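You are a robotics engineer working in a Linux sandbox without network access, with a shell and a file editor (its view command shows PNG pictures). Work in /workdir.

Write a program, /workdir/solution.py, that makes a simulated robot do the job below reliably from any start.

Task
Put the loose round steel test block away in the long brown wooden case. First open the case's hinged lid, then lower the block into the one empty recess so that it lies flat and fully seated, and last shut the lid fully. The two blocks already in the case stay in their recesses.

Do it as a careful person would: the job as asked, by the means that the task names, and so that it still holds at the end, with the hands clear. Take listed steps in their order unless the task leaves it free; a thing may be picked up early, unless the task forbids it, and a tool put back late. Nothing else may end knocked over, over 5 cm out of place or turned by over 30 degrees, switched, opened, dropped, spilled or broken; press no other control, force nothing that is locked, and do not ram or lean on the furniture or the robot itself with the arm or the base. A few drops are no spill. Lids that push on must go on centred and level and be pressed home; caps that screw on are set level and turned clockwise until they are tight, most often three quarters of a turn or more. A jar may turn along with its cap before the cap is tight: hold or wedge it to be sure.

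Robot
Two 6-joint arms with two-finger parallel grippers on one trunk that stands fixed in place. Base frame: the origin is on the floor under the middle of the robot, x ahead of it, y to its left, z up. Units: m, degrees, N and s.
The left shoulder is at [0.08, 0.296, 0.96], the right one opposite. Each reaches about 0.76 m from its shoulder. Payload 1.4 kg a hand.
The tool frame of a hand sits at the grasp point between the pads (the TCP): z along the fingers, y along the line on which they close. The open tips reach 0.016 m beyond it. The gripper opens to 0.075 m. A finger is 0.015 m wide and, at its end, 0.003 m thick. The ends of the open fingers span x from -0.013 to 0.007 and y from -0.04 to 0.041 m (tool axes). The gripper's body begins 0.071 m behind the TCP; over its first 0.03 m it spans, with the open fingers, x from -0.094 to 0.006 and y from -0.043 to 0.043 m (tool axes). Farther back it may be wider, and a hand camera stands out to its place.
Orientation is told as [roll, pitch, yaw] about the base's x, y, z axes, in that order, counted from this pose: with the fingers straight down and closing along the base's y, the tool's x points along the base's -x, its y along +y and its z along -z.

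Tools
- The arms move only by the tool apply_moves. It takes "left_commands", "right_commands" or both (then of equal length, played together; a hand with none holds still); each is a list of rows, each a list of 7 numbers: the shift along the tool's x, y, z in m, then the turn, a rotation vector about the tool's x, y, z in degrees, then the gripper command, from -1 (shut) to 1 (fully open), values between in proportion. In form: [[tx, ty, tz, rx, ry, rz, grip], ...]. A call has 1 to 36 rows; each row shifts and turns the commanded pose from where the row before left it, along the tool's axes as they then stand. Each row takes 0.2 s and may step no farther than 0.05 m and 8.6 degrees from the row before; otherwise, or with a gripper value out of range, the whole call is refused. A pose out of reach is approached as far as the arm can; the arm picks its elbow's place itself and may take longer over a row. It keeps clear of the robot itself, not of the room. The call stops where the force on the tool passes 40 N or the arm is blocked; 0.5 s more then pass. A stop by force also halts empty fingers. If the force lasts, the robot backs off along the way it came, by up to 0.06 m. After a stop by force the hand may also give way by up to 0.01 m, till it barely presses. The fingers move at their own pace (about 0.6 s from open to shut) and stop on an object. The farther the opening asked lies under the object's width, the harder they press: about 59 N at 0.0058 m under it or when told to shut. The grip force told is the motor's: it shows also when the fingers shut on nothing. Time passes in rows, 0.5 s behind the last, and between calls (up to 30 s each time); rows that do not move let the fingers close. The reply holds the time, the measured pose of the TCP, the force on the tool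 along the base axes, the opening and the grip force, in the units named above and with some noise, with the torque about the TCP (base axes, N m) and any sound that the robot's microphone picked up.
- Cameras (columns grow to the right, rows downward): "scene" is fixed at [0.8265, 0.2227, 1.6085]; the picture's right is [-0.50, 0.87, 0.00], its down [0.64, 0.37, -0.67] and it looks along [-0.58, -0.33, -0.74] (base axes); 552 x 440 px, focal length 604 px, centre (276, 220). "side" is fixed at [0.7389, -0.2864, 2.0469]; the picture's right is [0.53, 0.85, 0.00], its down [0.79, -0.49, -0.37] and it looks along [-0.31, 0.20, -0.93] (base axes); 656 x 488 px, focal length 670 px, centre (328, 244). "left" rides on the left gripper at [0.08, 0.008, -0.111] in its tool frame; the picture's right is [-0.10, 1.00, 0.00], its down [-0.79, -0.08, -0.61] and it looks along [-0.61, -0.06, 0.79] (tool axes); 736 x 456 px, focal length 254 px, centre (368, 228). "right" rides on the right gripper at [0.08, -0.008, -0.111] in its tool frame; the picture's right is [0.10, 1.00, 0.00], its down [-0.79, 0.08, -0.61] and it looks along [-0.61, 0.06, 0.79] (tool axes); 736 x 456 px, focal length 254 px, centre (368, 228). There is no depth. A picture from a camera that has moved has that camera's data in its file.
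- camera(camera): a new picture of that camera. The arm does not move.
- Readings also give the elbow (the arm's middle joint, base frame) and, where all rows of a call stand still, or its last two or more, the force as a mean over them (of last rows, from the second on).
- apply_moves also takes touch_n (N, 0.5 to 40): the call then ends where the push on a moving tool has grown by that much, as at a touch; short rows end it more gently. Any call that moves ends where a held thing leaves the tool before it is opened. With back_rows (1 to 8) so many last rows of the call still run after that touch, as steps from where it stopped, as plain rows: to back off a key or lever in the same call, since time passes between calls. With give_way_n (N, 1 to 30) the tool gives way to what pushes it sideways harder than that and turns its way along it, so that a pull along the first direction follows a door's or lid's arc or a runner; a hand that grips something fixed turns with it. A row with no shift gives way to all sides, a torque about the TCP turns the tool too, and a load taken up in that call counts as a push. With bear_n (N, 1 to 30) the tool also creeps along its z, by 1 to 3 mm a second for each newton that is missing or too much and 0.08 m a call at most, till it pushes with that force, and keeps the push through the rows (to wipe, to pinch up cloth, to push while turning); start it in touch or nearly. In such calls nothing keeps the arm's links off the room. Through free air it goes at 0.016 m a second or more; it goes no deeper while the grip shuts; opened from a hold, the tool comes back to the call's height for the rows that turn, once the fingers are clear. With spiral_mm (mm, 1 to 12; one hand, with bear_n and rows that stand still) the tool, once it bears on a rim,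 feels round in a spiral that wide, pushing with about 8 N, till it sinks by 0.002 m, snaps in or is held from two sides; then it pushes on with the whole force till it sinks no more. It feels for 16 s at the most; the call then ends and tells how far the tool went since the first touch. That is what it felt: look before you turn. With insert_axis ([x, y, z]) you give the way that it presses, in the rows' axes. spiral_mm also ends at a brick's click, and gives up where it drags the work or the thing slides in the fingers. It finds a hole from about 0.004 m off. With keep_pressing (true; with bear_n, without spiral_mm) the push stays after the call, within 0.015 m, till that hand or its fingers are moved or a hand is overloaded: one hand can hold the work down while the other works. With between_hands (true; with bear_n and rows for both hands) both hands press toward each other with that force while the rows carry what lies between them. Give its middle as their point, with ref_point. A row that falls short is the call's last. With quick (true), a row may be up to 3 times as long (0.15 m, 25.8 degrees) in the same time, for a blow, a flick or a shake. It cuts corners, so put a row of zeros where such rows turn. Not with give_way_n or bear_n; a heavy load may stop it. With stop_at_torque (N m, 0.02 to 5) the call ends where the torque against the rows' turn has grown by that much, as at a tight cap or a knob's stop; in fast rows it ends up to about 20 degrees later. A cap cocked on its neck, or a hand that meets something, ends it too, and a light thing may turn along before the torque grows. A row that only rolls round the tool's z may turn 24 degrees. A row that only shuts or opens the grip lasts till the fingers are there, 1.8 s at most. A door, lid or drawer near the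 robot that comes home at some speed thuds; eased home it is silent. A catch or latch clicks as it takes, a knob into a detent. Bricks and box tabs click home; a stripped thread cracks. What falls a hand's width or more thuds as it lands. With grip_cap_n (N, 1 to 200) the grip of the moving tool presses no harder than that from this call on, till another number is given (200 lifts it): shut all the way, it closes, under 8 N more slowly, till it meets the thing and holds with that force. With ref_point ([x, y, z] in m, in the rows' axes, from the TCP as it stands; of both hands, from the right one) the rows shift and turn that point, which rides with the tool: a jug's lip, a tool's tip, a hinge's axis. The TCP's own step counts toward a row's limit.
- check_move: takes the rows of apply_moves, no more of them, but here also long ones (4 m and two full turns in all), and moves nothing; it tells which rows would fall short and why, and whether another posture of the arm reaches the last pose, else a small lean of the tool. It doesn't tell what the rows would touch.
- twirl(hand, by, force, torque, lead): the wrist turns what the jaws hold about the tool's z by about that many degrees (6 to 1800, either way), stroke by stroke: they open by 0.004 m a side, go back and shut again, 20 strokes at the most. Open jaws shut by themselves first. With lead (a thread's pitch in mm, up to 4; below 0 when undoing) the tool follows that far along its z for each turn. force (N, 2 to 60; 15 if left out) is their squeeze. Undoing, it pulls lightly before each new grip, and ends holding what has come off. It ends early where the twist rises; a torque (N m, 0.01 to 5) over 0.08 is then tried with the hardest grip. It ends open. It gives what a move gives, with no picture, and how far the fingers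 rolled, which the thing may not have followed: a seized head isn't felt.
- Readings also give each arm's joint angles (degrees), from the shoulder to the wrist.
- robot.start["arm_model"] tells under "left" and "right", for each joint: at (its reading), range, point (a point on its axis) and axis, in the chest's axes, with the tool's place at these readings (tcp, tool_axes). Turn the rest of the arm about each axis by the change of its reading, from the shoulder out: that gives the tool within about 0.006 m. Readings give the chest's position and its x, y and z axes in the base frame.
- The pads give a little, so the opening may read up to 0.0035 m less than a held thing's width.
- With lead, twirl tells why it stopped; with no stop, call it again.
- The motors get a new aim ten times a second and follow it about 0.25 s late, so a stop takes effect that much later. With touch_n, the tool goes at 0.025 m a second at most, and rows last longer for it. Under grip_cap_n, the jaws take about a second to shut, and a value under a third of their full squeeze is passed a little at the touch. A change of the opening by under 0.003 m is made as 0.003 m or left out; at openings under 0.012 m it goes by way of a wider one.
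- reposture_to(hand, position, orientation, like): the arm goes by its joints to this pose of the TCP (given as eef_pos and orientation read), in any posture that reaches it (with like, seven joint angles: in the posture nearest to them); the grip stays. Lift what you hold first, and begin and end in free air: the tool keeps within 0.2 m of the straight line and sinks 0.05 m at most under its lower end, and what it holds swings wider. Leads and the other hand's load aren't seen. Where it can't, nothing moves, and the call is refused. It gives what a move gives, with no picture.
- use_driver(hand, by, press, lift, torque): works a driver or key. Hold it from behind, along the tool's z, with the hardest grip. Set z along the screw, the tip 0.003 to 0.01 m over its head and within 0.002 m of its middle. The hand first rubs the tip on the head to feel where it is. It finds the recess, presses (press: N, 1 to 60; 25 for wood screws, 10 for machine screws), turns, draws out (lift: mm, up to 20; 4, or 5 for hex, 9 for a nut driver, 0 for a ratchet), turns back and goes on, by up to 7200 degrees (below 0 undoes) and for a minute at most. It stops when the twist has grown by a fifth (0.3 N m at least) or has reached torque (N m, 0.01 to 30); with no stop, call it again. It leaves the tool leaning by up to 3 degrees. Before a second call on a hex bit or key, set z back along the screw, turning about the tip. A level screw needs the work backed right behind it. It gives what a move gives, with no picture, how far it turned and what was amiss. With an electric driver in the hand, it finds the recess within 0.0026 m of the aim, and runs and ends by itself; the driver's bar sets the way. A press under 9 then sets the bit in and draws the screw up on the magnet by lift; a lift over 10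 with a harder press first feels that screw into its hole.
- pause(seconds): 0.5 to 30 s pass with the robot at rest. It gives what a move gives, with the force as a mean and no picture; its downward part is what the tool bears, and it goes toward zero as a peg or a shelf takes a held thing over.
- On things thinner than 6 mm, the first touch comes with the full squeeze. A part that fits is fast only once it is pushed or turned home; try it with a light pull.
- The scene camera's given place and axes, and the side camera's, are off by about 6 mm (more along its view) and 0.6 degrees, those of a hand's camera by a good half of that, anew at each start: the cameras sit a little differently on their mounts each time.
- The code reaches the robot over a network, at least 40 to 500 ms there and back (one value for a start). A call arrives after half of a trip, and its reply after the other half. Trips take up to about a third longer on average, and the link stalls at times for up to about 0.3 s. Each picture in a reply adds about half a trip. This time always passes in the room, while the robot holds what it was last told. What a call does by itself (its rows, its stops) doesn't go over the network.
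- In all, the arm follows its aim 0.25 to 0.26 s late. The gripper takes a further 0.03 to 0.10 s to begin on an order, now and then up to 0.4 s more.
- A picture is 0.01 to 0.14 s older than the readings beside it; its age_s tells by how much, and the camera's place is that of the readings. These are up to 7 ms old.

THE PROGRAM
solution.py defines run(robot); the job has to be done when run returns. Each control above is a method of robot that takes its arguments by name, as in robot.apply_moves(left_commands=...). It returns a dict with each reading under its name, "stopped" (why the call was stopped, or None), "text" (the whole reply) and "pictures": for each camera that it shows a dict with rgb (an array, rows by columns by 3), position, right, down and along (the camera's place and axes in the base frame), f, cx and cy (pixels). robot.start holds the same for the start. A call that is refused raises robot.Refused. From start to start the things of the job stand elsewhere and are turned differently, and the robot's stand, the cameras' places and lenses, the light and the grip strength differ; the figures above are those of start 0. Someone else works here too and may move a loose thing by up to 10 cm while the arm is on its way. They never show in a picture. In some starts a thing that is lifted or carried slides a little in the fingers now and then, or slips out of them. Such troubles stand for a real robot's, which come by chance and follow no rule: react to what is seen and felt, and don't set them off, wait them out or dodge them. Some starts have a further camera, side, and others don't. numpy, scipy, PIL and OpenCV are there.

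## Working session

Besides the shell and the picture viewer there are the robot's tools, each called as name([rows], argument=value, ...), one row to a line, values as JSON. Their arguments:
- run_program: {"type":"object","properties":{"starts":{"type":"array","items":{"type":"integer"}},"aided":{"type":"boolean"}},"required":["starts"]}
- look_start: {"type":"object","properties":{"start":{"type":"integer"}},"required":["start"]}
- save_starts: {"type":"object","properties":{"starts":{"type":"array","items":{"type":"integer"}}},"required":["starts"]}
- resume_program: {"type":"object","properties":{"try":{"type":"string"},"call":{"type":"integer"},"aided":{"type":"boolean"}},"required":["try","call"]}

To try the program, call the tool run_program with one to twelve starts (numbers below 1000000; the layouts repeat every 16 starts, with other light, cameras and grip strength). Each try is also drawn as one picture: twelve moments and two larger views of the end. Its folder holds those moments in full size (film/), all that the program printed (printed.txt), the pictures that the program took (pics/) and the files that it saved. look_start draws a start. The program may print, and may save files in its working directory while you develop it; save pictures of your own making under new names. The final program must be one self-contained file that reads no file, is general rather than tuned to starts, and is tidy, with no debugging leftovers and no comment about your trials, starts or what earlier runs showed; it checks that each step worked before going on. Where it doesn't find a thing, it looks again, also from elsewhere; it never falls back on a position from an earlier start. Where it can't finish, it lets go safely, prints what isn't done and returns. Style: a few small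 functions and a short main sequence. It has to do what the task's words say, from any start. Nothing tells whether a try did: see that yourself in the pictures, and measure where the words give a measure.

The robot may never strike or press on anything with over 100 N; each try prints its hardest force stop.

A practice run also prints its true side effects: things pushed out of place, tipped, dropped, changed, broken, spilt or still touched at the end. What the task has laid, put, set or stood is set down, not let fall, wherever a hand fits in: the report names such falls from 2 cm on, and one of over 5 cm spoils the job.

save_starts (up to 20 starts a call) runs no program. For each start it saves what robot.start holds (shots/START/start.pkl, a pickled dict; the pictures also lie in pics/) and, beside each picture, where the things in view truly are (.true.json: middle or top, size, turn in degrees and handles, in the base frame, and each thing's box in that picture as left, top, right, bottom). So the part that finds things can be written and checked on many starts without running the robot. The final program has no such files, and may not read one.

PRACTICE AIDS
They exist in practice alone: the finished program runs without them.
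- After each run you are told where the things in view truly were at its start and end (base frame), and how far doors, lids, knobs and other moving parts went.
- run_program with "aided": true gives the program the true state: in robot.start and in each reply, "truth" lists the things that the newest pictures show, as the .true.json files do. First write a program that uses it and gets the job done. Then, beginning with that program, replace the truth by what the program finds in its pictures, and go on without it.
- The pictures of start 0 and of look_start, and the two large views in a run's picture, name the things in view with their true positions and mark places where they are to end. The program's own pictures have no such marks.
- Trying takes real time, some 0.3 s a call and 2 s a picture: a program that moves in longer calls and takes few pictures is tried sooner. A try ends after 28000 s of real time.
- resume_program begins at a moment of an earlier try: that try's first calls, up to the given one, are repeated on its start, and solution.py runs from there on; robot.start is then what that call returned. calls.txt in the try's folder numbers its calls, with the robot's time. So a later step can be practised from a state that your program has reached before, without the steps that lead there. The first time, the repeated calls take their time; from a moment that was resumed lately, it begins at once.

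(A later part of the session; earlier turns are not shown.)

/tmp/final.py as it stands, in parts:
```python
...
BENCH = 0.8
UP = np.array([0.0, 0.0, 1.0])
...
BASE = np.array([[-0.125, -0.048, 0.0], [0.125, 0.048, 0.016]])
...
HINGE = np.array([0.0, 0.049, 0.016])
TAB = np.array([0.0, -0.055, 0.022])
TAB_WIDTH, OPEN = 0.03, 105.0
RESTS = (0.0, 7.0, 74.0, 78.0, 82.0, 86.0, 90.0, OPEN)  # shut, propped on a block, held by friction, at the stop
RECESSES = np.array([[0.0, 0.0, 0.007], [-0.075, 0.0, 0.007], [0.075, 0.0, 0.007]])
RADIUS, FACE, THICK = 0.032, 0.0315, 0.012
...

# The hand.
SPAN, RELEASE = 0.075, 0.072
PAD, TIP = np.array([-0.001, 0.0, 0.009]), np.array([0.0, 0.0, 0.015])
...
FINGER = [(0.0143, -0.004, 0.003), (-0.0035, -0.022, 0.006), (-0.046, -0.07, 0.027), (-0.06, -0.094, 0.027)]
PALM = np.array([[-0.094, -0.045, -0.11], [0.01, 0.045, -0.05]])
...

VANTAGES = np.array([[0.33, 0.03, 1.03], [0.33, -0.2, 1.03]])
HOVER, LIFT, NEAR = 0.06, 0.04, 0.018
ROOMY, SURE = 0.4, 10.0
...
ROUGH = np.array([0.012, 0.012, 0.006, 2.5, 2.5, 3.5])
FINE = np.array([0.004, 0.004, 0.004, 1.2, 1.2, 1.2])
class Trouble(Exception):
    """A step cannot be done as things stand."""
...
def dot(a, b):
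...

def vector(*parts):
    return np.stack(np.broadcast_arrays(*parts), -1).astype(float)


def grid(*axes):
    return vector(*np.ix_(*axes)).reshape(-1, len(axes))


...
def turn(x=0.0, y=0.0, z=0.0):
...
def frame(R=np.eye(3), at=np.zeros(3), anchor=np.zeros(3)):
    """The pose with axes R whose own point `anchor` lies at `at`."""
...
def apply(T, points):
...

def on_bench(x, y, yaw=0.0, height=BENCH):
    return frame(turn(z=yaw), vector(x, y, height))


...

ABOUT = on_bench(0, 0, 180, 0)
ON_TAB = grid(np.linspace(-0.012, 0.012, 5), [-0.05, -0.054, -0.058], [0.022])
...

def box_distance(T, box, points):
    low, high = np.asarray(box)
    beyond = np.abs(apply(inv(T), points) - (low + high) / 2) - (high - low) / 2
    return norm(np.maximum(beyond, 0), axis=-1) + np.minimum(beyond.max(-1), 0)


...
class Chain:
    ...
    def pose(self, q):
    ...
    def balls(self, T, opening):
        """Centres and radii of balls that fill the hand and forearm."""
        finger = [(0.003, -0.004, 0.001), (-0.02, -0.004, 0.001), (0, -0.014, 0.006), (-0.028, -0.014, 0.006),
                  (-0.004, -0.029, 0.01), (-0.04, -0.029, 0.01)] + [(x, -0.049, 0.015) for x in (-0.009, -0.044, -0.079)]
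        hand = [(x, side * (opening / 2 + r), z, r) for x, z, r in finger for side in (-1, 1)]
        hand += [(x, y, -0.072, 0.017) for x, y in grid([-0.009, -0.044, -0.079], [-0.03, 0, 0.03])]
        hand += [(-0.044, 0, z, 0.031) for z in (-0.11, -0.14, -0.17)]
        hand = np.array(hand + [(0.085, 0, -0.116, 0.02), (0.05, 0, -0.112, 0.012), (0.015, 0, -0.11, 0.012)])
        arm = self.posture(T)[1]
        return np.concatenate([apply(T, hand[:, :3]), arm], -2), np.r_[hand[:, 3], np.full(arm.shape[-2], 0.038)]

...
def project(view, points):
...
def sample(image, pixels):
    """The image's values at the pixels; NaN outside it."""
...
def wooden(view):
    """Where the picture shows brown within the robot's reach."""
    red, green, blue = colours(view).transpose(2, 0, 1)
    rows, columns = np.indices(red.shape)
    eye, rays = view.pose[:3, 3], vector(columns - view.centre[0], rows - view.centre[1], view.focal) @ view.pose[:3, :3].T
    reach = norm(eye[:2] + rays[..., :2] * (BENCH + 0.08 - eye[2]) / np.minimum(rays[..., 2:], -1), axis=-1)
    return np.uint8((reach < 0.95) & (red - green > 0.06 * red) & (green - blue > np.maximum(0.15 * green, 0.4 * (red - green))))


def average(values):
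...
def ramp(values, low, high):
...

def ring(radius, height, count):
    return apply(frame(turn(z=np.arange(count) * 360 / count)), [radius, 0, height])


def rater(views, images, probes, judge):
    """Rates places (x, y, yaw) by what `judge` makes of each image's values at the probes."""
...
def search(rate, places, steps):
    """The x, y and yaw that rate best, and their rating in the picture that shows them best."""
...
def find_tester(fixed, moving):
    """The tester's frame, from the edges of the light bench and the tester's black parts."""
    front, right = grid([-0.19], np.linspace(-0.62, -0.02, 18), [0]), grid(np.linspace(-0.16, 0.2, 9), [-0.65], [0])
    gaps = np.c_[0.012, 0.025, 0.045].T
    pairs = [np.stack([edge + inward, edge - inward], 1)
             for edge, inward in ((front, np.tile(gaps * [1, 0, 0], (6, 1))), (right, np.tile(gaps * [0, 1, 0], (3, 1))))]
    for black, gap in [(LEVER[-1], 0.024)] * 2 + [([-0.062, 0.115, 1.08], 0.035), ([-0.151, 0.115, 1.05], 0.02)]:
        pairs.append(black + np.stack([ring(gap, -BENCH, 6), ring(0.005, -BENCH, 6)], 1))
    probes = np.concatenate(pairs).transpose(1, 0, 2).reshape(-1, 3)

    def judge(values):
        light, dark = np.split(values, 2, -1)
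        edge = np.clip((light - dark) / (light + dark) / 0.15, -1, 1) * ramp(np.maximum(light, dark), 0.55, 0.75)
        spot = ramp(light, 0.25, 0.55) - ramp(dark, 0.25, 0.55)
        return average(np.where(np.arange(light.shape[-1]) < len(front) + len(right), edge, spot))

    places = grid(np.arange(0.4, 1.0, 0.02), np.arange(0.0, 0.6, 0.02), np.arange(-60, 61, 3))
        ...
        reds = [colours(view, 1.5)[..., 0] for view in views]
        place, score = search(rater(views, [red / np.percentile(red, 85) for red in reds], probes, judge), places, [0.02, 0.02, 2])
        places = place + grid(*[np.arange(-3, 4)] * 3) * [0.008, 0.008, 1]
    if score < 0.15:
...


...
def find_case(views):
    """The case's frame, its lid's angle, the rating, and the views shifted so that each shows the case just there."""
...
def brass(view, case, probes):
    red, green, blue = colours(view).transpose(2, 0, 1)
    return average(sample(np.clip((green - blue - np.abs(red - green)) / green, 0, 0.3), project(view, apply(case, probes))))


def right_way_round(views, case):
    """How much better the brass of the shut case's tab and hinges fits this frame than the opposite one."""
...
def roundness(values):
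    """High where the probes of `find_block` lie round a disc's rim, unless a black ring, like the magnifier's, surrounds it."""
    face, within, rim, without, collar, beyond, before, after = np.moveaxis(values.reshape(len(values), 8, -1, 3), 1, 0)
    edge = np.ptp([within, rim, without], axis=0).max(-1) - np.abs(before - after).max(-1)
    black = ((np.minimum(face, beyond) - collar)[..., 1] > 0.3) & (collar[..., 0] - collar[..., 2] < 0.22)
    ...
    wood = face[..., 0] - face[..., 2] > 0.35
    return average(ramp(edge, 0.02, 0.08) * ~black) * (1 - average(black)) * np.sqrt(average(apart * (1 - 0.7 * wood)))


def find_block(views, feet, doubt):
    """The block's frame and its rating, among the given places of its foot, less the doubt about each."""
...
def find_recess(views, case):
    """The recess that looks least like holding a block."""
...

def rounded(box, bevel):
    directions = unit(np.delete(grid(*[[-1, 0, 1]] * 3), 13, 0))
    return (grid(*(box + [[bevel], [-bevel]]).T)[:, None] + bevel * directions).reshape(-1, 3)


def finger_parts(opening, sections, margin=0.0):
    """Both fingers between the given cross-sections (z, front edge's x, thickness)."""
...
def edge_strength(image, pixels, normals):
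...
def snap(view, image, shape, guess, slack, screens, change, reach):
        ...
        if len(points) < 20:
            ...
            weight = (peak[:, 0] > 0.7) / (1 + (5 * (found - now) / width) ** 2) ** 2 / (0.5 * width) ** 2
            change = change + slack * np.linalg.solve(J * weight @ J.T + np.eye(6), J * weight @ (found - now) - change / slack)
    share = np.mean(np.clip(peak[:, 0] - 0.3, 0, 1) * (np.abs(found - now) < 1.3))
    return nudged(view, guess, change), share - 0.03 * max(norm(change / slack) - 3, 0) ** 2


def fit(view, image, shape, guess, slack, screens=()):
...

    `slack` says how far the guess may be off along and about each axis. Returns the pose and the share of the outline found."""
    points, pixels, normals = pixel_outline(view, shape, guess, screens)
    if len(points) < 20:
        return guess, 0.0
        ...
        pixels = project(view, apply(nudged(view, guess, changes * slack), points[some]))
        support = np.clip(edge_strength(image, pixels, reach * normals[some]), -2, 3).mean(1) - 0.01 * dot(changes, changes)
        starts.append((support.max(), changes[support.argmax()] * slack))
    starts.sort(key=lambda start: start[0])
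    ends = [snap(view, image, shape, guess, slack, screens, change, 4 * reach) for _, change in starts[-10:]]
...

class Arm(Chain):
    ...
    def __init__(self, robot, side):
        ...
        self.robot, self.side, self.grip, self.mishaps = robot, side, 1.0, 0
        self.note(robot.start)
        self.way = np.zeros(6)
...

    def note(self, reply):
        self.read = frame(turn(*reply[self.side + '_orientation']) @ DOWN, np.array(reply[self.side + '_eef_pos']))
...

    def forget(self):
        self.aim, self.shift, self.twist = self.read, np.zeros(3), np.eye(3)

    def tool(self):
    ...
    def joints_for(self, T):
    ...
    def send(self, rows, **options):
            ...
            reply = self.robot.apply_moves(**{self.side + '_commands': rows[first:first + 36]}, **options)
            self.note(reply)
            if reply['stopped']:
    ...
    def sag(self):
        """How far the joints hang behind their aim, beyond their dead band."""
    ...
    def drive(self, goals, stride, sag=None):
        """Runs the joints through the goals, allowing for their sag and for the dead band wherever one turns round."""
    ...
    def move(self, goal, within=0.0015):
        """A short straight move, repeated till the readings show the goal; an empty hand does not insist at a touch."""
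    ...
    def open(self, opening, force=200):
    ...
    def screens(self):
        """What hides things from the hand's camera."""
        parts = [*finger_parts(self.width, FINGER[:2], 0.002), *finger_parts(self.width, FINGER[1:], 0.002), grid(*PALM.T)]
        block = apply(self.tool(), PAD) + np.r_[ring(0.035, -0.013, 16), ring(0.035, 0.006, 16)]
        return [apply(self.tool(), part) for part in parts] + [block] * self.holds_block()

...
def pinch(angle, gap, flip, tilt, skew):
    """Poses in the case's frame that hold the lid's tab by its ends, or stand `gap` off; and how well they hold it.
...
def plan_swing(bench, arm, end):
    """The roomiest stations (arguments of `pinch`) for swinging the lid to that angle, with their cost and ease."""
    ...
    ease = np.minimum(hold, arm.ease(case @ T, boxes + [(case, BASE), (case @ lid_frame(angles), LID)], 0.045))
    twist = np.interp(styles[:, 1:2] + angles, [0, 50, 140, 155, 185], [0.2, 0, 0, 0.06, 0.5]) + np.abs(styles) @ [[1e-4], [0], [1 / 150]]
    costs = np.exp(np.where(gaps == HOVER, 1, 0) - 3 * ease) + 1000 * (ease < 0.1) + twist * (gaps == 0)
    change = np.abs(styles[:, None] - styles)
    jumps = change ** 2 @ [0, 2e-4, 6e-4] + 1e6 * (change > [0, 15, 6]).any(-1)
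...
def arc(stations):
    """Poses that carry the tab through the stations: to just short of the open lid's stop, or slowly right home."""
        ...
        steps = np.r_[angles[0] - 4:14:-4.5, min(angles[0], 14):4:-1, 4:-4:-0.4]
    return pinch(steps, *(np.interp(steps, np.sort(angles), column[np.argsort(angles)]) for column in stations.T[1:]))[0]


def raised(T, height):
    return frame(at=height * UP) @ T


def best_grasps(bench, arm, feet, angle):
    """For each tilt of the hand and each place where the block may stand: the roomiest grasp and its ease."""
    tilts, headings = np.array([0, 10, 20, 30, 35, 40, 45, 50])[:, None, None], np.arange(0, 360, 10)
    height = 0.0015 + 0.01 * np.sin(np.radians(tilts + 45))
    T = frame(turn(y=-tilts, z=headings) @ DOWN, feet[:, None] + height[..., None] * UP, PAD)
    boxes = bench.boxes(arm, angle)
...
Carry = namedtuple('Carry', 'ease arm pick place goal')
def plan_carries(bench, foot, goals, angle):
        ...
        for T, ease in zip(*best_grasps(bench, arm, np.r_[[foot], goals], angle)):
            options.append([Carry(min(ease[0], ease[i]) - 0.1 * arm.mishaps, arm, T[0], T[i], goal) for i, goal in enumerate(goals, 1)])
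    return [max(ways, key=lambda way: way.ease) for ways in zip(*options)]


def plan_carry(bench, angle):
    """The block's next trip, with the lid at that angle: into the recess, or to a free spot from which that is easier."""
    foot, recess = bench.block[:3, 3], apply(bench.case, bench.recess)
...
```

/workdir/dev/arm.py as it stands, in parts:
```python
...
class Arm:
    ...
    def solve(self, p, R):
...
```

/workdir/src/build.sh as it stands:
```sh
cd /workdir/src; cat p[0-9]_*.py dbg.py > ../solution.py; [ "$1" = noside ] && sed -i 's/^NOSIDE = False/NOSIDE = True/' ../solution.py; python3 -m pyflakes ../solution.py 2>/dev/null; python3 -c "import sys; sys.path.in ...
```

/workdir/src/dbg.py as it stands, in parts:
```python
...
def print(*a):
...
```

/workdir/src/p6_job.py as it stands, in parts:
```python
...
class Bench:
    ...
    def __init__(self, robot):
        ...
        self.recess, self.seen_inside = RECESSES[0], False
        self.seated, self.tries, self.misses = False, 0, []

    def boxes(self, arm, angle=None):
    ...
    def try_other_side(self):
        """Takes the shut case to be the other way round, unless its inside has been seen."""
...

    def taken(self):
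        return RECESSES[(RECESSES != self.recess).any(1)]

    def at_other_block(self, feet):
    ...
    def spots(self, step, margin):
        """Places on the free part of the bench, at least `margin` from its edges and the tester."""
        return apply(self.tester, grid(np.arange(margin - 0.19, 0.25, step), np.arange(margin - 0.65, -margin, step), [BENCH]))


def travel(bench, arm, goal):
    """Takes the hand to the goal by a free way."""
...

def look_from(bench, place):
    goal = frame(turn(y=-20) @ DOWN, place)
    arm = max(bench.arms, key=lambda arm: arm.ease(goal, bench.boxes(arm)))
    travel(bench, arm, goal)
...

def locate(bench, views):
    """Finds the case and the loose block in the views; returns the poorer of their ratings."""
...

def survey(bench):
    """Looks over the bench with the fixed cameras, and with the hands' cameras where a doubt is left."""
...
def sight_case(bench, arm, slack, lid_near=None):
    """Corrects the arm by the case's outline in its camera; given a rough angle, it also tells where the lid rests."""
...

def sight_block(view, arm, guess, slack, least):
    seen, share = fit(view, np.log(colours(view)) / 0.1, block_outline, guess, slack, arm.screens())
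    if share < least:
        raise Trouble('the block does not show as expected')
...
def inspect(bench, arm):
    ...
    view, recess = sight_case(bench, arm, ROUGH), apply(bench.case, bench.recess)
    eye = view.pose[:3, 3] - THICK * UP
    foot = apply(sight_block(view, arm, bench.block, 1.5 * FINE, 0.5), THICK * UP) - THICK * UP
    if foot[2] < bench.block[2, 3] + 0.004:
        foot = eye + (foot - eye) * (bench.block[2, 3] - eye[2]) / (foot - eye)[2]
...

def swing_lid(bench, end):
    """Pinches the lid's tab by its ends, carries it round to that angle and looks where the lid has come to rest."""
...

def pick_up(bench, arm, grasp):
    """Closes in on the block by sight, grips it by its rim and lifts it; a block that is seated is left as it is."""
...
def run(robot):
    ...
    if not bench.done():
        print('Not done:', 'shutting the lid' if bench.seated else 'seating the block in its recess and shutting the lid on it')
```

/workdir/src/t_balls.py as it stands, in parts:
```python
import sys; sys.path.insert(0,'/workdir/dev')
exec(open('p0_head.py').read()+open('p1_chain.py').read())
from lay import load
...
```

```bash
cd /workdir/src; mkdir -p bak; cp p[0-9]_*.py bak/; python3 - <<'E'
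def edit(name, *pairs):
    s=open(name).read()
    for a,b in pairs:
        assert s.count(a)==1,(name,a,s.count(a))
        s=s.replace(a,b)
    open(name,'w').write(s)

edit('p0_head.py',
("# The hand.\n","# The hand, in the tool's axes.\n"),
("VANTAGES = np","# Places to look from, heights of approach, the ease that a route should keep, and full certainty of the hinge's side.\nVANTAGES = np"),
("def vector(*parts):\n","def vector(*parts):\n    \"\"\"Vectors from their components, which are broadcast against each other.\"\"\"\n"),
("def grid(*axes):\n","def grid(*axes):\n    \"\"\"All combinations of the values, one to a row.\"\"\"\n"),
("def box_distance(T, box, points):\n","def box_distance(T, box, points):\n    \"\"\"How far the points lie outside a box with pose T; negative inside it.\"\"\"\n"),
("def on_bench(","def raised(T, height):\n    return frame(at=height * UP) @ T\n\n\ndef ring(radius, height, count):\n    return apply(frame(turn(z=np.arange(count) * 360 / count)), [radius, 0, height])\n\n\ndef on_bench("),
)
s=open('p0_head.py').read()
blk=s[s.index('ABOUT = on_bench'):s.index('def box_distance')]
s=s.replace(blk,'')
s=s.replace("TAB_WIDTH, OPEN = 0.03, 105.0\n","TAB_WIDTH, OPEN = 0.03, 105.0\nABOUT = np.diag([-1.0, -1.0, 1.0, 1.0])  # half a turn on the bench\n")
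s=s.replace("RESTS = (","ON_TAB = np.array([[x, y, 0.022] for x in np.linspace(-0.012, 0.012, 5) for y in (-0.05, -0.054, -0.058)])\nON_HINGES = np.array([[x, 0.05, 0.016] for x in (-0.081, -0.069, 0.069, 0.081)])\nRESTS = (")
open('p0_head.py','w').write(s)

edit('p1_chain.py',
("""                  (-0.004, -0.029, 0.01), (-0.04, -0.029, 0.01)] + [(x, -0.049, 0.015) for x in (-0.009, -0.044, -0.079)]
""","""                  (-0.004, -0.029, 0.01), (-0.04, -0.029, 0.01)]
        finger += [(x, -0.049, 0.015) for x in (-0.009, -0.044, -0.079)]
"""))

edit('p2_find.py',
("def ring(radius, height, count):\n    return apply(frame(turn(z=np.arange(count) * 360 / count)), [radius, 0, height])\n\n\n",""),
("""    eye, rays = view.pose[:3, 3], vector(columns - view.centre[0], rows - view.centre[1], view.focal) @ view.pose[:3, :3].T
""","""    eye = view.pose[:3, 3]
    rays = vector(columns - view.centre[0], rows - view.centre[1], view.focal) @ view.pose[:3, :3].T
"""),
("""    return np.uint8((reach < 0.95) & (red - green > 0.06 * red) & (green - blue > np.maximum(0.15 * green, 0.4 * (red - green))))
""","""    brown = (red - green > 0.06 * red) & (green - blue > np.maximum(0.15 * green, 0.4 * (red - green)))
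    return np.uint8(brown & (reach < 0.95))
"""),
("""    pairs = [np.stack([edge + inward, edge - inward], 1)
             for edge, inward in ((front, np.tile(gaps * [1, 0, 0], (6, 1))), (right, np.tile(gaps * [0, 1, 0], (3, 1))))]
""","""    inward = np.concatenate([gaps * [1, 0, 0]] * 6 + [gaps * [0, 1, 0]] * 3)
    pairs = [np.r_[front, right][:, None] + np.stack([inward, -inward], 1)]
"""),
("np.arange(light.shape[-1]) < len(front) + len(right)","np.arange(light.shape[-1]) < len(inward)"),
("""        place, score = search(rater(views, [red / np.percentile(red, 85) for red in reds], probes, judge), places, [0.02, 0.02, 2])
""","""        rate = rater(views, [red / np.percentile(red, 85) for red in reds], probes, judge)
        place, score = search(rate, places, [0.02, 0.02, 2])
"""),
("""    \"\"\"High where the probes of `find_block` lie round a disc's rim, unless a black ring, like the magnifier's, surrounds it.\"\"\"
    face, within, rim, without, collar, beyond, before, after = np.moveaxis(values.reshape(len(values), 8, -1, 3), 1, 0)
""","""    \"\"\"High where the probes of `find_block` lie round a disc's rim, but not inside the magnifier's black ring.\"\"\"
    face, within, rim, without, collar, beyond, before, after = np.moveaxis(values.reshape(len(values), 8, -1, 3), 1, 0)
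"""),
("""    return average(ramp(edge, 0.02, 0.08) * ~black) * (1 - average(black)) * np.sqrt(average(apart * (1 - 0.7 * wood)))
""","""    return average(ramp(edge, 0.02, 0.08) * ~black) * (1 - average(black)) * np.sqrt(average(apart * (1 - 0.7 * wood)))
"""),
("""    return average(sample(np.clip((green - blue - np.abs(red - green)) / green, 0, 0.3), project(view, apply(case, probes))))
""","""    yellow = np.clip((green - blue - np.abs(red - green)) / green, 0, 0.3)
    return average(sample(yellow, project(view, apply(case, probes))))
"""),
)
edit('p3_fit.py',
("def rounded(box, bevel):\n","def rounded(box, bevel):\n    \"\"\"Corner points of a box with rounded edges.\"\"\"\n"),
("""            change = change + slack * np.linalg.solve(J * weight @ J.T + np.eye(6), J * weight @ (found - now) - change / slack)
""","""            pull = J * weight @ (found - now) - change / slack
            change = change + slack * np.linalg.solve(J * weight @ J.T + np.eye(6), pull)
"""),
("""    `slack` says how far the guess may be off along and about each axis. Returns the pose and the share of the outline found.\"\"\"
""","""    `slack` says how far the guess may be off along and about each axis.
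    Returns the pose and the share of the outline that was found.\"\"\"
"""),
("""        support = np.clip(edge_strength(image, pixels, reach * normals[some]), -2, 3).mean(1) - 0.01 * dot(changes, changes)
""","""        support = np.clip(edge_strength(image, pixels, reach * normals[some]), -2, 3).mean(1)
        support = support - 0.01 * dot(changes, changes)
"""),
)
edit('p4_arm.py',
("self.note(robot.start)","self.update(robot.start)"),("def note(","def update("),("self.note(reply)","self.update(reply)"),
("    def forget(self):\n","    def forget(self):\n        \"\"\"Drops the camera's corrections, which hold only near where they were made.\"\"\"\n"),
("""        parts = [*finger_parts(self.width, FINGER[:2], 0.002), *finger_parts(self.width, FINGER[1:], 0.002), grid(*PALM.T)]
""","""        parts = finger_parts(self.width, FINGER[:2], 0.002) + finger_parts(self.width, FINGER[1:], 0.002)
"""),
("for part in parts] + [block]","for part in [*parts, grid(*PALM.T)]] + [block]"),
)
edit('p5_plan.py',
("def raised(T, height):\n    return frame(at=height * UP) @ T\n\n\n",""),
("""    twist = np.interp(styles[:, 1:2] + angles, [0, 50, 140, 155, 185], [0.2, 0, 0, 0.06, 0.5]) + np.abs(styles) @ [[1e-4], [0], [1 / 150]]
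""","""    twist = np.interp(styles[:, 1:2] + angles, [0, 50, 140, 155, 185], [0.2, 0, 0, 0.06, 0.5])
    twist += np.abs(styles) @ [[1e-4], [0], [1 / 150]]
"""),
("""    return pinch(steps, *(np.interp(steps, np.sort(angles), column[np.argsort(angles)]) for column in stations.T[1:]))[0]
""","""    rising = stations[np.argsort(angles)].T
    return pinch(steps, *(np.interp(steps, rising[0], column) for column in rising[1:]))[0]
"""),
("""            options.append([Carry(min(ease[0], ease[i]) - 0.1 * arm.mishaps, arm, T[0], T[i], goal) for i, goal in enumerate(goals, 1)])
""","""            options.append([Carry(min(ease[0], ease[i]) - 0.1 * arm.mishaps, arm, T[0], T[i], goal)
                            for i, goal in enumerate(goals, 1)])
"""),
("\"\"\"The block's next trip, with the lid at that angle: into the recess, or to a free spot from which that is easier.\"\"\"",
 "\"\"\"The block's next trip, with the lid at that angle: into the recess, or to a spot from which that is easier.\"\"\""),
)
s=open('p6_job.py').read()
a=s.index('def locate('); b=s.index('def survey(')
s=s[:a]+'''def locate_case(bench, views):
    """Finds the case, its hinge's side and its lid's angle; returns the rating and the views, aligned on the case."""
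    case, angle, score, views = find_case(views)
    if score < 0.4:
        return 0.0, views
    bench.rear = case[:3, 1] * (SURE if angle else case[:3, 1] @ bench.rear + right_way_round(views, case))
    bench.case = case if case[:3, 1] @ bench.rear > 0 else case @ ABOUT
    if bench.angle is None or abs(bench.angle - angle) > 16:
        bench.angle = angle
    if angle == OPEN and not bench.seen_inside:
        bench.recess, bench.seen_inside = find_recess(views, bench.case), True
    return min(score + 0.15, 0.6 + norm(bench.rear)), views


def locate_block(bench, views):
    """Finds the loose block on the bench, or in the case once it has been carried there; returns the rating."""
    feet = bench.spots(0.002, 0.005)
    in_case = box_distance(bench.case, BASE, feet) < 0.01
    feet[in_case] += bench.recess * UP
    doubt = 1.0 * (bench.at_other_block(feet) if bench.tries else in_case)
    for miss in bench.misses:
        doubt += 0.08 * (norm(feet - miss, axis=1) < 0.02)
    block, score = find_block(views, feet, doubt)
    if score > (0.62 if bench.angle and not bench.tries else 0.45):
        bench.block = block
    elif bench.misses:
        bench.block = None
    return score


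def locate(bench, views):
    """Finds the case and, unless it is seated, the block; returns the poorer of their ratings."""
    score, views = locate_case(bench, views)
    return min(score, locate_block(bench, views)) if score and not bench.seated else score


'''+s[b:]
a=s.index('def swing_lid('); b=s.index('def pick_up(')
s=s[:a]+'''def grip_tab(bench, arm, stations):
    """Closes in on the lid's tab by sight and pinches it by its ends; returns the joints' sag in free air."""
    hover, near, on_tab = (bench.case @ pinch(*station)[0] for station in stations[:3])
    arm.open(0.05)
    travel(bench, arm, hover)
    view = sight_case(bench, arm, ROUGH, bench.angle)
    if abs(bench.angle - stations[0, 0]) > 2:
        raise Trouble('the lid does not stand as expected')
    arm.move(near, within=0.001)
    free_sag = arm.sag()
    for _ in range(2):
        sight_case(bench, arm, FINE)
        arm.move(on_tab, within=0.001)
    arm.open(0, force=14)
    if abs(arm.width - TAB_WIDTH) > 0.005:
        if brass(view, bench.case, ON_TAB) < 0.15:
            bench.try_other_side()
        raise Trouble("the fingers missed the lid's tab")
    return free_sag


def swing_lid(bench, end):
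    """Carries the lid round to that angle by its tab and looks where it has come to rest."""
    plans = [(*plan_swing(bench, arm, end), arm) for arm in bench.arms]
    _, stations, ease, arm = min(plans, key=lambda plan: plan[0])
    if ease < -0.2:
        bench.try_other_side()
        raise Trouble("no arm can work the lid's tab")
    free_sag = grip_tab(bench, arm, stations)
    try:
        arm.drive(arm.joints_for(bench.case @ arc(stations[2:-2])), 0.012, free_sag)
    finally:
        arm.open(0.045)
        _, behind, above = apply(inv(bench.case) @ arm.tool(), TIP) - HINGE
        sight_case(bench, arm, FINE, np.degrees(np.arctan2(above, -behind)))
    for station in stations[-2:]:
        arm.move(bench.case @ pinch(*station)[0], within=0.01)
    bench.misses.clear()
    if bench.angle and not end:  # the block may be propping the lid up
        bench.seated = False


'''+s[b:]
open('p6_job.py','w').write(s)
edit('p6_job.py',
("""        self.seated, self.tries, self.misses = False, 0, []
""","""        self.seated, self.tries = False, 0  # trips to the recess so far
        self.misses = []  # places where a hand went for the block in vain
"""),
("    def taken(self):\n","    def taken(self):\n        \"\"\"The recesses of the two blocks that stay.\"\"\"\n"),
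("""        return apply(self.tester, grid(np.arange(margin - 0.19, 0.25, step), np.arange(margin - 0.65, -margin, step), [BENCH]))
""","""        xs, ys = np.arange(margin - 0.19, 0.25, step), np.arange(margin - 0.65, -margin, step)
        return apply(self.tester, grid(xs, ys, [BENCH]))
"""),
("def look_from(bench, place):\n","def look_from(bench, place):\n    \"\"\"A view of the bench from a hand that is held at that place.\"\"\"\n"),
("def sight_block(view, arm, guess, slack, least):\n","def sight_block(view, arm, guess, slack, least):\n    \"\"\"The block's pose in the hand's picture, if at least that share of its rim shows.\"\"\"\n"),
("""        print('Not done:', 'shutting the lid' if bench.seated else 'seating the block in its recess and shutting the lid on it')
""","""        print('Not done:', 'shutting the lid' if bench.seated else 'seating the block and shutting the lid on it')
"""),
)
E
cat p[0-9]_*.py > /tmp/final.py; python3 unused.py /tmp/final.py;  awk 'length>120{print FILENAME": "FNR": "$0}' p[0-9]_*.py; sh build.sh; python3 t_tester6.py ft0.py | head -3; sed -n 17,60p p0_head.py
```

```text
unused global run
120 0 1022
r 65 med [7.8 7.  0.7] p90 [18.4 17.   1.7] minscore 0.37
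s 56 med [7.7 7.7 0.7] p90 [20.  23.6  1.7] minscore 0.33
('r', 331) 11 [ 23.2 -31.2   0.4] [0.53, 0.58]
UP = np.array([0.0, 0.0, 1.0])
RANDOM = np.random.default_rng(0)

# The case and the block.
BASE = np.array([[-0.125, -0.048, 0.0], [0.125, 0.048, 0.016]])
LID = np.array([[-0.125, -0.048, 0.016], [0.125, 0.048, 0.0325]])
WALLS = np.array([[-0.122, -0.045, -1.0], [0.122, 0.045, 1.0]])
LABEL = np.array([[-0.06, -0.015, 0.0324], [0.06, 0.015, 0.0325]])
HINGE = np.array([0.0, 0.049, 0.016])
TAB = np.array([0.0, -0.055, 0.022])
TAB_WIDTH, OPEN = 0.03, 105.0
ABOUT = np.diag([-1.0, -1.0, 1.0, 1.0])  # half a turn on the bench
ON_TAB = np.array([[x, y, 0.022] for x in np.linspace(-0.012, 0.012, 5) for y in (-0.05, -0.054, -0.058)])
ON_HINGES = np.array([[x, 0.05, 0.016] for x in (-0.081, -0.069, 0.069, 0.081)])
RESTS = (0.0, 7.0, 74.0, 78.0, 82.0, 86.0, 90.0, OPEN)  # shut, propped on a block, held by friction, at the stop
RECESSES = np.array([[0.0, 0.0, 0.007], [-0.075, 0.0, 0.007], [0.075, 0.0, 0.007]])
RADIUS, FACE, THICK = 0.032, 0.0315, 0.012

# Boxes round the bench and the hardness tester (from its lever's pivot), the robot's trunk and a parked arm.
TABLE = ([-0.2, -0.66, 0.0], [1.0, 1.0, BENCH])
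LEVER = np.linspace([0.0, -0.03, 0.9], [-0.065, -0.03, 1.012], 6)
TESTER = [([-0.178, 0, 0.8], [0.36, 0.23, 0.95]), ([0.07, 0, 0.8], [0.36, 0.23, 1.5]),
          ([-0.13, -0.01, 1.24], [0.36, 0.23, 1.5]), ([-0.16, 0.017, 0.9], [0.04, 0.213, 1.012]),
          ([-0.163, 0.103, 1.0], [-0.139, 0.127, 1.085]), ([-0.1, 0.077, 1.0], [-0.024, 0.153, 1.3]),
          TABLE, *zip(LEVER - 0.014, LEVER + 0.014)]
TRUNK = [([-0.1, -0.45, 0.0], [0.145, 0.45, 0.89]), ([-0.08, -0.04, 0.8], [0.0, 0.04, 2.0])]
PARKED = ([-0.25, -0.09, -0.14], [0.14, 0.09, 0.4])

# The hand, in the tool's axes.
SPAN, RELEASE = 0.075, 0.072
PAD, TIP = np.array([-0.001, 0.0, 0.009]), np.array([0.0, 0.0, 0.015])
FINGERTIP = np.array([[-0.013, 0, 0.005], [-0.008, 0, 0.016], [0.007, 0, 0.016], [0.007, 0, 0.002]])
DOWN = np.diag([-1.0, 1.0, -1.0])
FINGER = [(0.0143, -0.004, 0.003), (-0.0035, -0.022, 0.006), (-0.046, -0.07, 0.027), (-0.06, -0.094, 0.027)]
PALM = np.array([[-0.094, -0.045, -0.11], [0.01, 0.045, -0.05]])
PLAY = np.array([0.16, 0.78, 0.42, 0.38, 0.27, 0.25])  # half the dead band that friction gives each joint

# Places to look from, heights of approach, the ease that a route should keep, and full certainty of the hinge's side.
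VANTAGES = np.array([[0.33, 0.03, 1.03], [0.33, -0.2, 1.03]])
HOVER, LIFT, NEAR = 0.06, 0.04, 0.018
ROOMY, SURE = 0.4, 10.0

# How far a pose may be off, along and about the base's axes, before and after a first close look.
ROUGH = np.array([0.012, 0.012, 0.006, 2.5, 2.5, 3.5])
```

```bash
cd /workdir/src; sh build.sh noside
```

```text
(no output)
```

run_program(starts=[18,482,483,490,492,494])

```text
start 18: the program ran to its end; ended at 216 s after 87 calls; force stops 0; side effects: none; picture: runs/030_start18/film.png
truly, at the start (base frame, m): block case lid middle [0.488, -0.13, 0.828], turned to -0.0 degrees (shut 0.0, open 105.0); middle range test block middle [0.581, 0.139, 0.806], turned 115.0 degrees; block case top [0.487, -0.131, 0.807], turned 130.0 degrees; test block case middle [0.487, -0.131, 0.808], turned 130.0 degrees; magnifying glass middle [0.531, -0.346, 0.809], turned -40.0 degrees
truly, at the end (base frame, m): block case lid middle [0.487, -0.13, 0.828], turned to -0.0 degrees (shut 0.0, open 105.0); middle range test block middle [0.489, -0.131, 0.813], turned 59.0 degrees; block case top [0.487, -0.131, 0.807], turned 130.0 degrees; high range test block middle [0.439, -0.073, 0.813], turned 130.0 degrees; test block case middle [0.487, -0.131, 0.808], turned 130.0 degrees; low range test block middle [0.535, -0.188, 0.813], turned 130.0 degrees; magnifying glass middle [0.531, -0.346, 0.809], turned -40.0 degrees
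truly, parts that move: block case lid turns from 0 (shut) to 105 (open) degrees: -0 at the start, -0 to 105 on the way, -0 at the end; load lever turns from 0 (shut) to 60 (open) degrees: -0 at the start, -0 to -0 on the way, -0 at the end; handwheel turns from -1350 (shut) to 1560 (open) degrees: -0 at the start, -0 to -0 on the way, -0 at the end
t 215.8

start 482: the program ran to its end; ended at 228 s after 86 calls; force stops 0; side effects: none; picture: runs/030_start482/film.png
truly, at the start (base frame, m): block case lid middle [0.488, -0.13, 0.828], turned to -0.0 degrees (shut 0.0, open 105.0); middle range test block middle [0.581, 0.139, 0.806], turned 115.0 degrees; block case top [0.487, -0.131, 0.807], turned 130.0 degrees; test block case middle [0.487, -0.131, 0.808], turned 130.0 degrees; magnifying glass middle [0.531, -0.346, 0.809], turned -40.0 degrees
truly, at the end (base frame, m): block case lid middle [0.488, -0.13, 0.828], turned to -0.0 degrees (shut 0.0, open 105.0); middle range test block middle [0.489, -0.131, 0.813], turned 56.0 degrees; block case top [0.487, -0.131, 0.807], turned 130.0 degrees; high range test block middle [0.439, -0.073, 0.813], turned 130.0 degrees; test block case middle [0.487, -0.131, 0.808], turned 130.0 degrees; low range test block middle [0.535, -0.188, 0.813], turned 130.0 degrees; magnifying glass middle [0.531, -0.346, 0.809], turned -40.0 degrees
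truly, parts that move: block case lid turns from 0 (shut) to 105 (open) degrees: -0 at the start, -0 to 105 on the way, -0 at the end; load lever turns from 0 (shut) to 60 (open) degrees: -0 at the start, -0 to -0 on the way, -0 at the end; handwheel turns from -1350 (shut) to 1560 (open) degrees: -0 at the start, -0 to -0 on the way, -0 at the end; anvil slides from -30 (shut) to 35 (open) mm: -0 at the start, -0 to -0 on the way, -0 at the end
t 226.9

start 483: the program ran to its end; ended at 220 s after 94 calls; force stops 0; side effects: none; picture: runs/030_start483/film.png
truly, at the start (base frame, m): block case lid middle [0.492, -0.015, 0.828], turned to -0.0 degrees (shut 0.0, open 105.0); middle range test block middle [0.36, -0.046, 0.806], turned 9.0 degrees; block case top [0.492, -0.015, 0.807], turned -103.0 degrees; load lever middle [0.466, 0.161, 0.942], turned to -0.0 degrees (shut 0.0, open 60.0); handwheel middle [0.425, 0.3, 1.009], turned to -0.0 degrees (shut -1350.0, open 1560.0); anvil middle [0.428, 0.3, 1.129], slid to -0.0 (shut -0.03, open 0.035); test block case middle [0.492, -0.015, 0.808], turned -103.0 degrees
truly, at the end (base frame, m): block case lid middle [0.492, -0.016, 0.828], turned to -0.0 degrees (shut 0.0, open 105.0); middle range test block middle [0.491, -0.017, 0.813], turned 31.0 degrees; block case top [0.492, -0.016, 0.807], turned -103.0 degrees; handwheel middle [0.425, 0.3, 1.009], turned to -0.0 degrees (shut -1350.0, open 1560.0); anvil middle [0.428, 0.3, 1.129], slid to -0.0 (shut -0.03, open 0.035); load lever middle [0.466, 0.161, 0.942], turned to -0.0 degrees (shut 0.0, open 60.0); test block case middle [0.492, -0.016, 0.808], turned -103.0 degrees
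truly, parts that move: block case lid turns from 0 (shut) to 105 (open) degrees: -0 at the start, -0 to 105 on the way, -0 at the end; load lever turns from 0 (shut) to 60 (open) degrees: -0 at the start, -0 to -0 on the way, -0 at the end; handwheel turns from -1350 (shut) to 1560 (open) degrees: -0 at the start, -0 to -0 on the way, -0 at the end; anvil slides from -30 (shut) to 35 (open) mm: -0 at the start, -0 to -0 on the way, -0 at the end
t 220.2

start 490: the program ran to its end; ended at 410 s after 145 calls; force stops 0; side effects: none; picture: runs/030_start490/film.png
truly, at the start (base frame, m): block case lid middle [0.553, -0.11, 0.828], turned to -0.0 degrees (shut 0.0, open 105.0); middle range test block middle [0.454, 0.065, 0.806], turned -63.0 degrees; block case top [0.553, -0.11, 0.807], turned 25.0 degrees; load lever middle [0.516, 0.211, 0.942], turned to -0.0 degrees (shut 0.0, open 60.0); handwheel middle [0.475, 0.35, 1.009], turned to -0.0 degrees (shut -1350.0, open 1560.0); anvil middle [0.478, 0.35, 1.129], slid to -0.0 (shut -0.03, open 0.035); test block case middle [0.553, -0.11, 0.808], turned 25.0 degrees
truly, at the end (base frame, m): block case lid middle [0.554, -0.11, 0.828], turned to -0.0 degrees (shut 0.0, open 105.0); middle range test block middle [0.553, -0.111, 0.813], turned 22.0 degrees; block case top [0.553, -0.109, 0.807], turned 25.0 degrees; handwheel middle [0.475, 0.35, 1.009], turned to -0.0 degrees (shut -1350.0, open 1560.0); anvil middle [0.478, 0.35, 1.129], slid to -0.0 (shut -0.03, open 0.035); load lever middle [0.516, 0.211, 0.942], turned to -0.0 degrees (shut 0.0, open 60.0); test block case middle [0.553, -0.109, 0.808], turned 25.0 degrees
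truly, parts that move: block case lid turns from 0 (shut) to 105 (open) degrees: -0 at the start, -0 to 105 on the way, -0 at the end; load lever turns from 0 (shut) to 60 (open) degrees: -0 at the start, -0 to -0 on the way, -0 at the end; handwheel turns from -1350 (shut) to 1560 (open) degrees: -0 at the start, -0 to -0 on the way, -0 at the end; anvil slides from -30 (shut) to 35 (open) mm: -0 at the start, -0 to -0 on the way, -0 at the end
Trying again: stopped in row 33 (right hand): the held thing left the tool; the commanded pose is now the measured one
Trying again: the lid does not stand as expected
Trying again: the lid does not stand as expected
Trying again: the lid does not stand as expected
Trying again: the lid does not stand as expected
Trying again: the lid does not stand as expected
Trying again: the lid does not stand as expected
Trying again: the lid does not stand as expected
Trying again: the case does not show as expected
t 410.2

start 492: the program ran to its end; ended at 255 s after 105 calls; force stops 0; side effects: none; picture: runs/030_start492/film.png
truly, at the start (base frame, m): block case lid middle [0.55, -0.014, 0.828], turned to -0.0 degrees (shut 0.0, open 105.0); middle range test block middle [0.365, -0.027, 0.806], turned -127.0 degrees; block case top [0.55, -0.014, 0.807], turned -58.0 degrees; load lever middle [0.466, 0.161, 0.942], turned to -0.0 degrees (shut 0.0, open 60.0); handwheel middle [0.425, 0.3, 1.009], turned to -0.0 degrees (shut -1350.0, open 1560.0); anvil middle [0.428, 0.3, 1.129], slid to -0.0 (shut -0.03, open 0.035); hardness tester power switch middle [0.328, 0.243, 1.371], turned to 10.0 degrees (shut -10.0, open 10.0); test block case middle [0.55, -0.014, 0.808], turned -58.0 degrees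; load dial middle [0.45, 0.172, 1.41], turned to 60.0 degrees (shut -60.0, open 60.0)
truly, at the end (base frame, m): block case lid middle [0.55, -0.014, 0.828], turned to -0.0 degrees (shut 0.0, open 105.0); middle range test block middle [0.547, -0.016, 0.813], turned -123.0 degrees; block case top [0.55, -0.013, 0.807], turned -58.0 degrees; handwheel middle [0.425, 0.3, 1.009], turned to -0.0 degrees (shut -1350.0, open 1560.0); anvil middle [0.428, 0.3, 1.129], slid to -0.0 (shut -0.03, open 0.035); load lever middle [0.466, 0.161, 0.942], turned to -0.0 degrees (shut 0.0, open 60.0); hardness tester power switch middle [0.328, 0.243, 1.371], turned to 10.0 degrees (shut -10.0, open 10.0)
truly, parts that move: block case lid turns from 0 (shut) to 105 (open) degrees: -0 at the start, -0 to 105 on the way, -0 at the end; load lever turns from 0 (shut) to 60 (open) degrees: -0 at the start, -0 to -0 on the way, -0 at the end; handwheel turns from -1350 (shut) to 1560 (open) degrees: -0 at the start, -0 to -0 on the way, -0 at the end; anvil slides from -30 (shut) to 35 (open) mm: -0 at the start, -0 to -0 on the way, -0 at the end; hardness tester power switch turns from -10 (shut) to 10 (open) degrees: 10 at the start, 10 to 10 on the way, 10 at the end; load dial turns from -60 (shut) to 60 (open) degrees: 60 at the start, 60 to 60 on the way, 60 at the end
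Trying again: the block does not show as expected
t 254.4

start 494: the program ran to its end; ended at 230 s after 113 calls; force stops 0; side effects: none; picture: runs/030_start494/film.png
truly, at the start (base frame, m): block case lid middle [0.507, -0.049, 0.828], turned to -0.0 degrees (shut 0.0, open 105.0); middle range test block middle [0.442, 0.158, 0.806], turned -87.0 degrees; block case top [0.507, -0.049, 0.807], turned 177.0 degrees; load lever middle [0.516, 0.311, 0.942], turned to -0.0 degrees (shut 0.0, open 60.0); test block case middle [0.507, -0.049, 0.808], turned 177.0 degrees; handwheel middle [0.474, 0.45, 1.009], turned to -0.0 degrees (shut -1350.0, open 1560.0)
truly, at the end (base frame, m): block case lid middle [0.507, -0.049, 0.828], turned to -0.0 degrees (shut 0.0, open 105.0); middle range test block middle [0.505, -0.049, 0.813], turned 170.0 degrees; block case top [0.507, -0.049, 0.807], turned 177.0 degrees; handwheel middle [0.474, 0.45, 1.009], turned to -0.0 degrees (shut -1350.0, open 1560.0); load lever middle [0.516, 0.311, 0.942], turned to -0.0 degrees (shut 0.0, open 60.0); test block case middle [0.507, -0.049, 0.808], turned 177.0 degrees
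truly, parts that move: block case lid turns from 0 (shut) to 105 (open) degrees: -0 at the start, -0 to 105 on the way, -0 at the end; load lever turns from 0 (shut) to 60 (open) degrees: -0 at the start, -0 to -0 on the way, -0 at the end; handwheel turns from -1350 (shut) to 1560 (open) degrees: -0 at the start, -0 to -0 on the way, -0 at the end; anvil slides from -30 (shut) to 35 (open) mm: -0 at the start, -0 to -0 on the way, -0 at the end
Trying again: stopped in row 11 (left hand): the held thing left the tool; the commanded pose is now the measured one
t 230.0
```

```bash
cd /workdir/src; python3 brief.py 029; python3 brief.py 030
```

```text
465(1): w0.13 | r0.91t45 | #13 True [-0.8 1.5] nb 1 1
467(3): w-0.06 | w-0.18 | r0.91t45 | #14 True [ 0.3 -0.3] nb 1 4
471(7): w-0.05 | w-0.07 | w-0.18 | r0.88t0 | #15 False [ 3.9 -1.9] nb 1 0 | #17 True [ 2.3 -1.9] nb 0 1
473(9): w0.15 | r0.57t0 | r0.58t45 | #13 True [-0.4 -1.6] nb 1 1
479(15): w0.15 | r0.92t40 | #13 True [-1. -1.7] nb 4 1 | ~
18(2): w0.18 | l0.65t45 | #12stretched | #12stretched | #13 True [-0.2 -1.7] nb 2 1
482(2): w-0.17 | l0.65t45 | #13 True [-0.3 -1.] nb 2 1 | ~
483(3): w-0.06 | w-0.21 | r0.92t40 | blk0.71 | #14 True [ 1.8 -0.6] nb 2 1
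490(10): w0.16 | r0.91t45 | lid 78.0 | #6 T:LEFT | #8 T:the lid does not stand as  | #10 T:the lid does not stand as  | #12 T:the lid does not stand as  | #14 T:the lid does not stand as  | #16 T:the lid does not stand as  | #18 T:the lid does not stand as  | #20 T:the lid does not stand as  | #25c0.38 | #25 T:the case does not show as  | #32 True [-1.7 -2.] nb 1 1 | ~
492(12): w0.11 | w-0.25 | r0.92t40 | #10b0.18 | #10 T:the block does not show as | #17 True [ 0.1 -3.1] nb 1 1 | ~
494(14): w-0.16 | l0.91t45 | #9 T:LEFT | #16 True [ 3. -0.2] nb 1 1 | ~
```

```bash
cd /workdir/src; python3 rep.py 030_start490 q 6 7 8 10 22 25 | grep -v plan_route | cut -c1-170 | sed -n 1,110p
```

```text
find_tester [558. 212.  -1.]
find_case [ 564.4 -117.5   24.2] 0.0 0.89
right_way_round 1 0.16
find_block [472.1  52.5   0. ] 1.0
plan_carry right 0.91 [ 564.4 -117.5  807. ] tilt 45
plan_swing right 3.16 0.56
plan_swing left 2011.15 -0.48
  grip 0.05 0.1
 fit#3 case 1.00 n194 a0.0 [-9.3 10.1  1.8] [1.4 0.5 1.4]
 fit#4 case 0.91 n206 a0.0 [ 0.9 -0.   1.2] [0.  0.2 0.1]
 fit#5 case 0.91 n220 a0.0 [-0.8  1.1 -1.2] [-0.1  0.2  0.2]
  grip 0.0295 15.0
   !! 52.4 stopped in row 33 (right hand): the held thing left the tool; the commanded pose is now the measured one ['stopped in row 33 (right hand): the held thing left 
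  grip 0.0454 0.1
 fit#6 case 0.97 n220 a78.0 [-3.3  0.4 -1.3] [-1.1 -0.3 -1.5]
lid 78.0
TROUBLE stopped in row 33 (right hand): the held thing left the tool; the commanded pose is now the measured one
find_case [ 564.4 -120.8   22.7] 82.0 0.65
find_block [472.1  52.5   0. ] 1.0
plan_swing right 2.49 0.86
plan_swing left 0.9 1.25
  grip 0.05 0.1
 fit#8 case 0.94 n387 a82.0 [-11.  -10.7   9.2] [ 3.  -2.5  2.8]
TROUBLE the lid does not stand as expected
find_case [ 564.4 -120.8   22.7] 82.0 0.65
find_block [470.1  52.6   0. ] 0.94
plan_swing right 2.41 0.9
plan_swing left 0.77 1.21
  grip 0.05 0.1
 fit#10 case 0.95 n386 a78.0 [-16.   -0.9   6.7] [-1.6 -4.5  2.6]
TROUBLE the lid does not stand as expected
find_case [ 564.4 -120.8   22.7] 82.0 0.65
find_block [474.1  52.5   0. ] 0.98
plan_swing right 2.49 0.86
plan_swing left 0.9 1.25
  grip 0.05 0.1
 fit#12 case 0.95 n400 a86.0 [ -7.5 -17.9   8.7] [ 5.7 -1.3  3. ]
TROUBLE the lid does not stand as expected
find_case [ 564.4 -120.8   22.7] 82.0 0.65
find_block [478.1  50.4   0. ] 0.9
plan_swing right 2.31 0.89
plan_swing left 0.65 1.33
  grip 0.05 0.1
 fit#14 case 0.92 n375 a78.0 [-15.4  -0.6   6.4] [-1.2 -4.3  2.5]
TROUBLE the lid does not stand as expected
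find_case [ 564.4 -120.8   22.7] 82.0 0.65
find_block [472.1  52.5   0. ] 0.98
plan_swing right 2.49 0.86
plan_swing left 0.9 1.25
  grip 0.05 0.1
 fit#16 case 0.95 n400 a86.0 [ -7.9 -17.3   8.4] [ 5.5 -1.3  2.8]
TROUBLE the lid does not stand as expected
find_case [ 564.4 -120.8   22.7] 82.0 0.65
find_block [478.1  50.4   0. ] 0.89
plan_swing right 2.31 0.89
plan_swing left 0.65 1.33
  grip 0.05 0.1
 fit#18 case 0.93 n376 a78.0 [-15.1  -2.1   5.8] [-1.2 -4.4  2.5]
TROUBLE the lid does not stand as expected
find_case [ 564.4 -120.8   22.7] 82.0 0.65
find_block [474.1  52.5   0. ] 0.98
plan_swing right 2.49 0.86
plan_swing left 0.9 1.25
  grip 0.05 0.1
 fit#20 case 0.95 n399 a86.0 [ -7.3 -18.7   7.7] [ 5.5 -1.3  2.9]
TROUBLE the lid does not stand as expected
find_case [ 564.4 -120.8   22.7] 82.0 0.65
find_block [480.1  50.4   0. ] 0.89
plan_swing right 2.31 0.89
plan_swing left 0.65 1.33
  grip 0.05 0.0
 fit#22 case 0.92 n377 a86.0 [ -8.  -17.6   9.2] [ 4.8 -1.6  2.8]
 fit#23 case 0.91 n444 a86.0 [ 2.  -2.1 -2.1] [0.9 0.4 0.1]
 fit#24 case 0.84 n441 a86.0 [-0.7  1.9 -0.7] [-0.1  0.  -0.3]
  grip 0.0295 16.7
  grip 0.0446 0.1
 fit#25 case 0.38 n403 a105.0 [-1.4  0.6 -5.1] [-0.3 -0.3  0.4]
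TROUBLE the case does not show as expected
find_case [ 564.2 -116.7   23.8] 105.0 0.78
find_block [ 556.3 -113.6    0. ] 0.24
find_block [ 501.1 -144.5    0. ] 0.92
find_block [632.8 -86.4   0. ] 0.85
find_block [470.1  54.6   0. ] 0.88
plan_carry right 0.91 [ 564.2 -116.7  807. ] tilt 45
  grip 0.0749 0.2
 fit#27 block 0.91 n96 aNone [-17.6  17.4   3.6] [ 2.1  0.2 -0.1]
 fit#28 block 0.88 n96 aNone [ 0.   0.8 -0.9] [ 0.2 -0.   0. ]
  grip 0.0626 57.0
 fit#29 case 0.80 n347 a105.0 [ 6.3 -5.6  1.1] [-0.1  0.2  2.1]
 fit#30 case 0.82 n341 a105.0 [ 0.6 -2.2 -0.3] [ 0.1 -0.1 -0.4]
 fit#31 case 0.79 n321 a105.0 [0.6 1.4 0.9] [-0.6 -0.1  0.5]
  grip 0.0724 0.0
 fit#32 case 0.84 n463 a105.0 [-0.8 -0.5 -0.5] [ 0.6  0.3 -0.1]
 fit#32 block 0.90 n96 aNone [-0.8 -4.   1. ] [-0.2 -0.3  0. ]
seated True [-1.7 -2.   0. ]
nb 1 1
find_case [ 564.  -119.    23.3] 105.0 0.82
plan_swing right 3.16 0.56
plan_swing left 2011.21 -0.48
  grip 0.0504 0.1
 fit#34 case 0.76 n196 a105.0 [-13.6   8.8  -0.7] [1.3 1.1 0.8]
 fit#35 case 1.00 n174 a105.0 [ 1.1 -1.1  0.1] [ 0.1 -0.3 -0.1]
 fit#36 case 0.99 n201 a105.0 [-2.4  2.5  0.5] [ 0.1 -0.   0.5]
  grip 0.0274 16.2
   !! 394.4 None ['heard: thud']
  grip 0.0446 0.1
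 fit#37 case 0.90 n214 a0.0 [4.4 0.2 1.8] [ 0.2 -0.8  0.1]
lid 0.0
find_case [ 567.3 -115.8 -155.5] 0.0 0.88
right_way_round 1 -0.15
```

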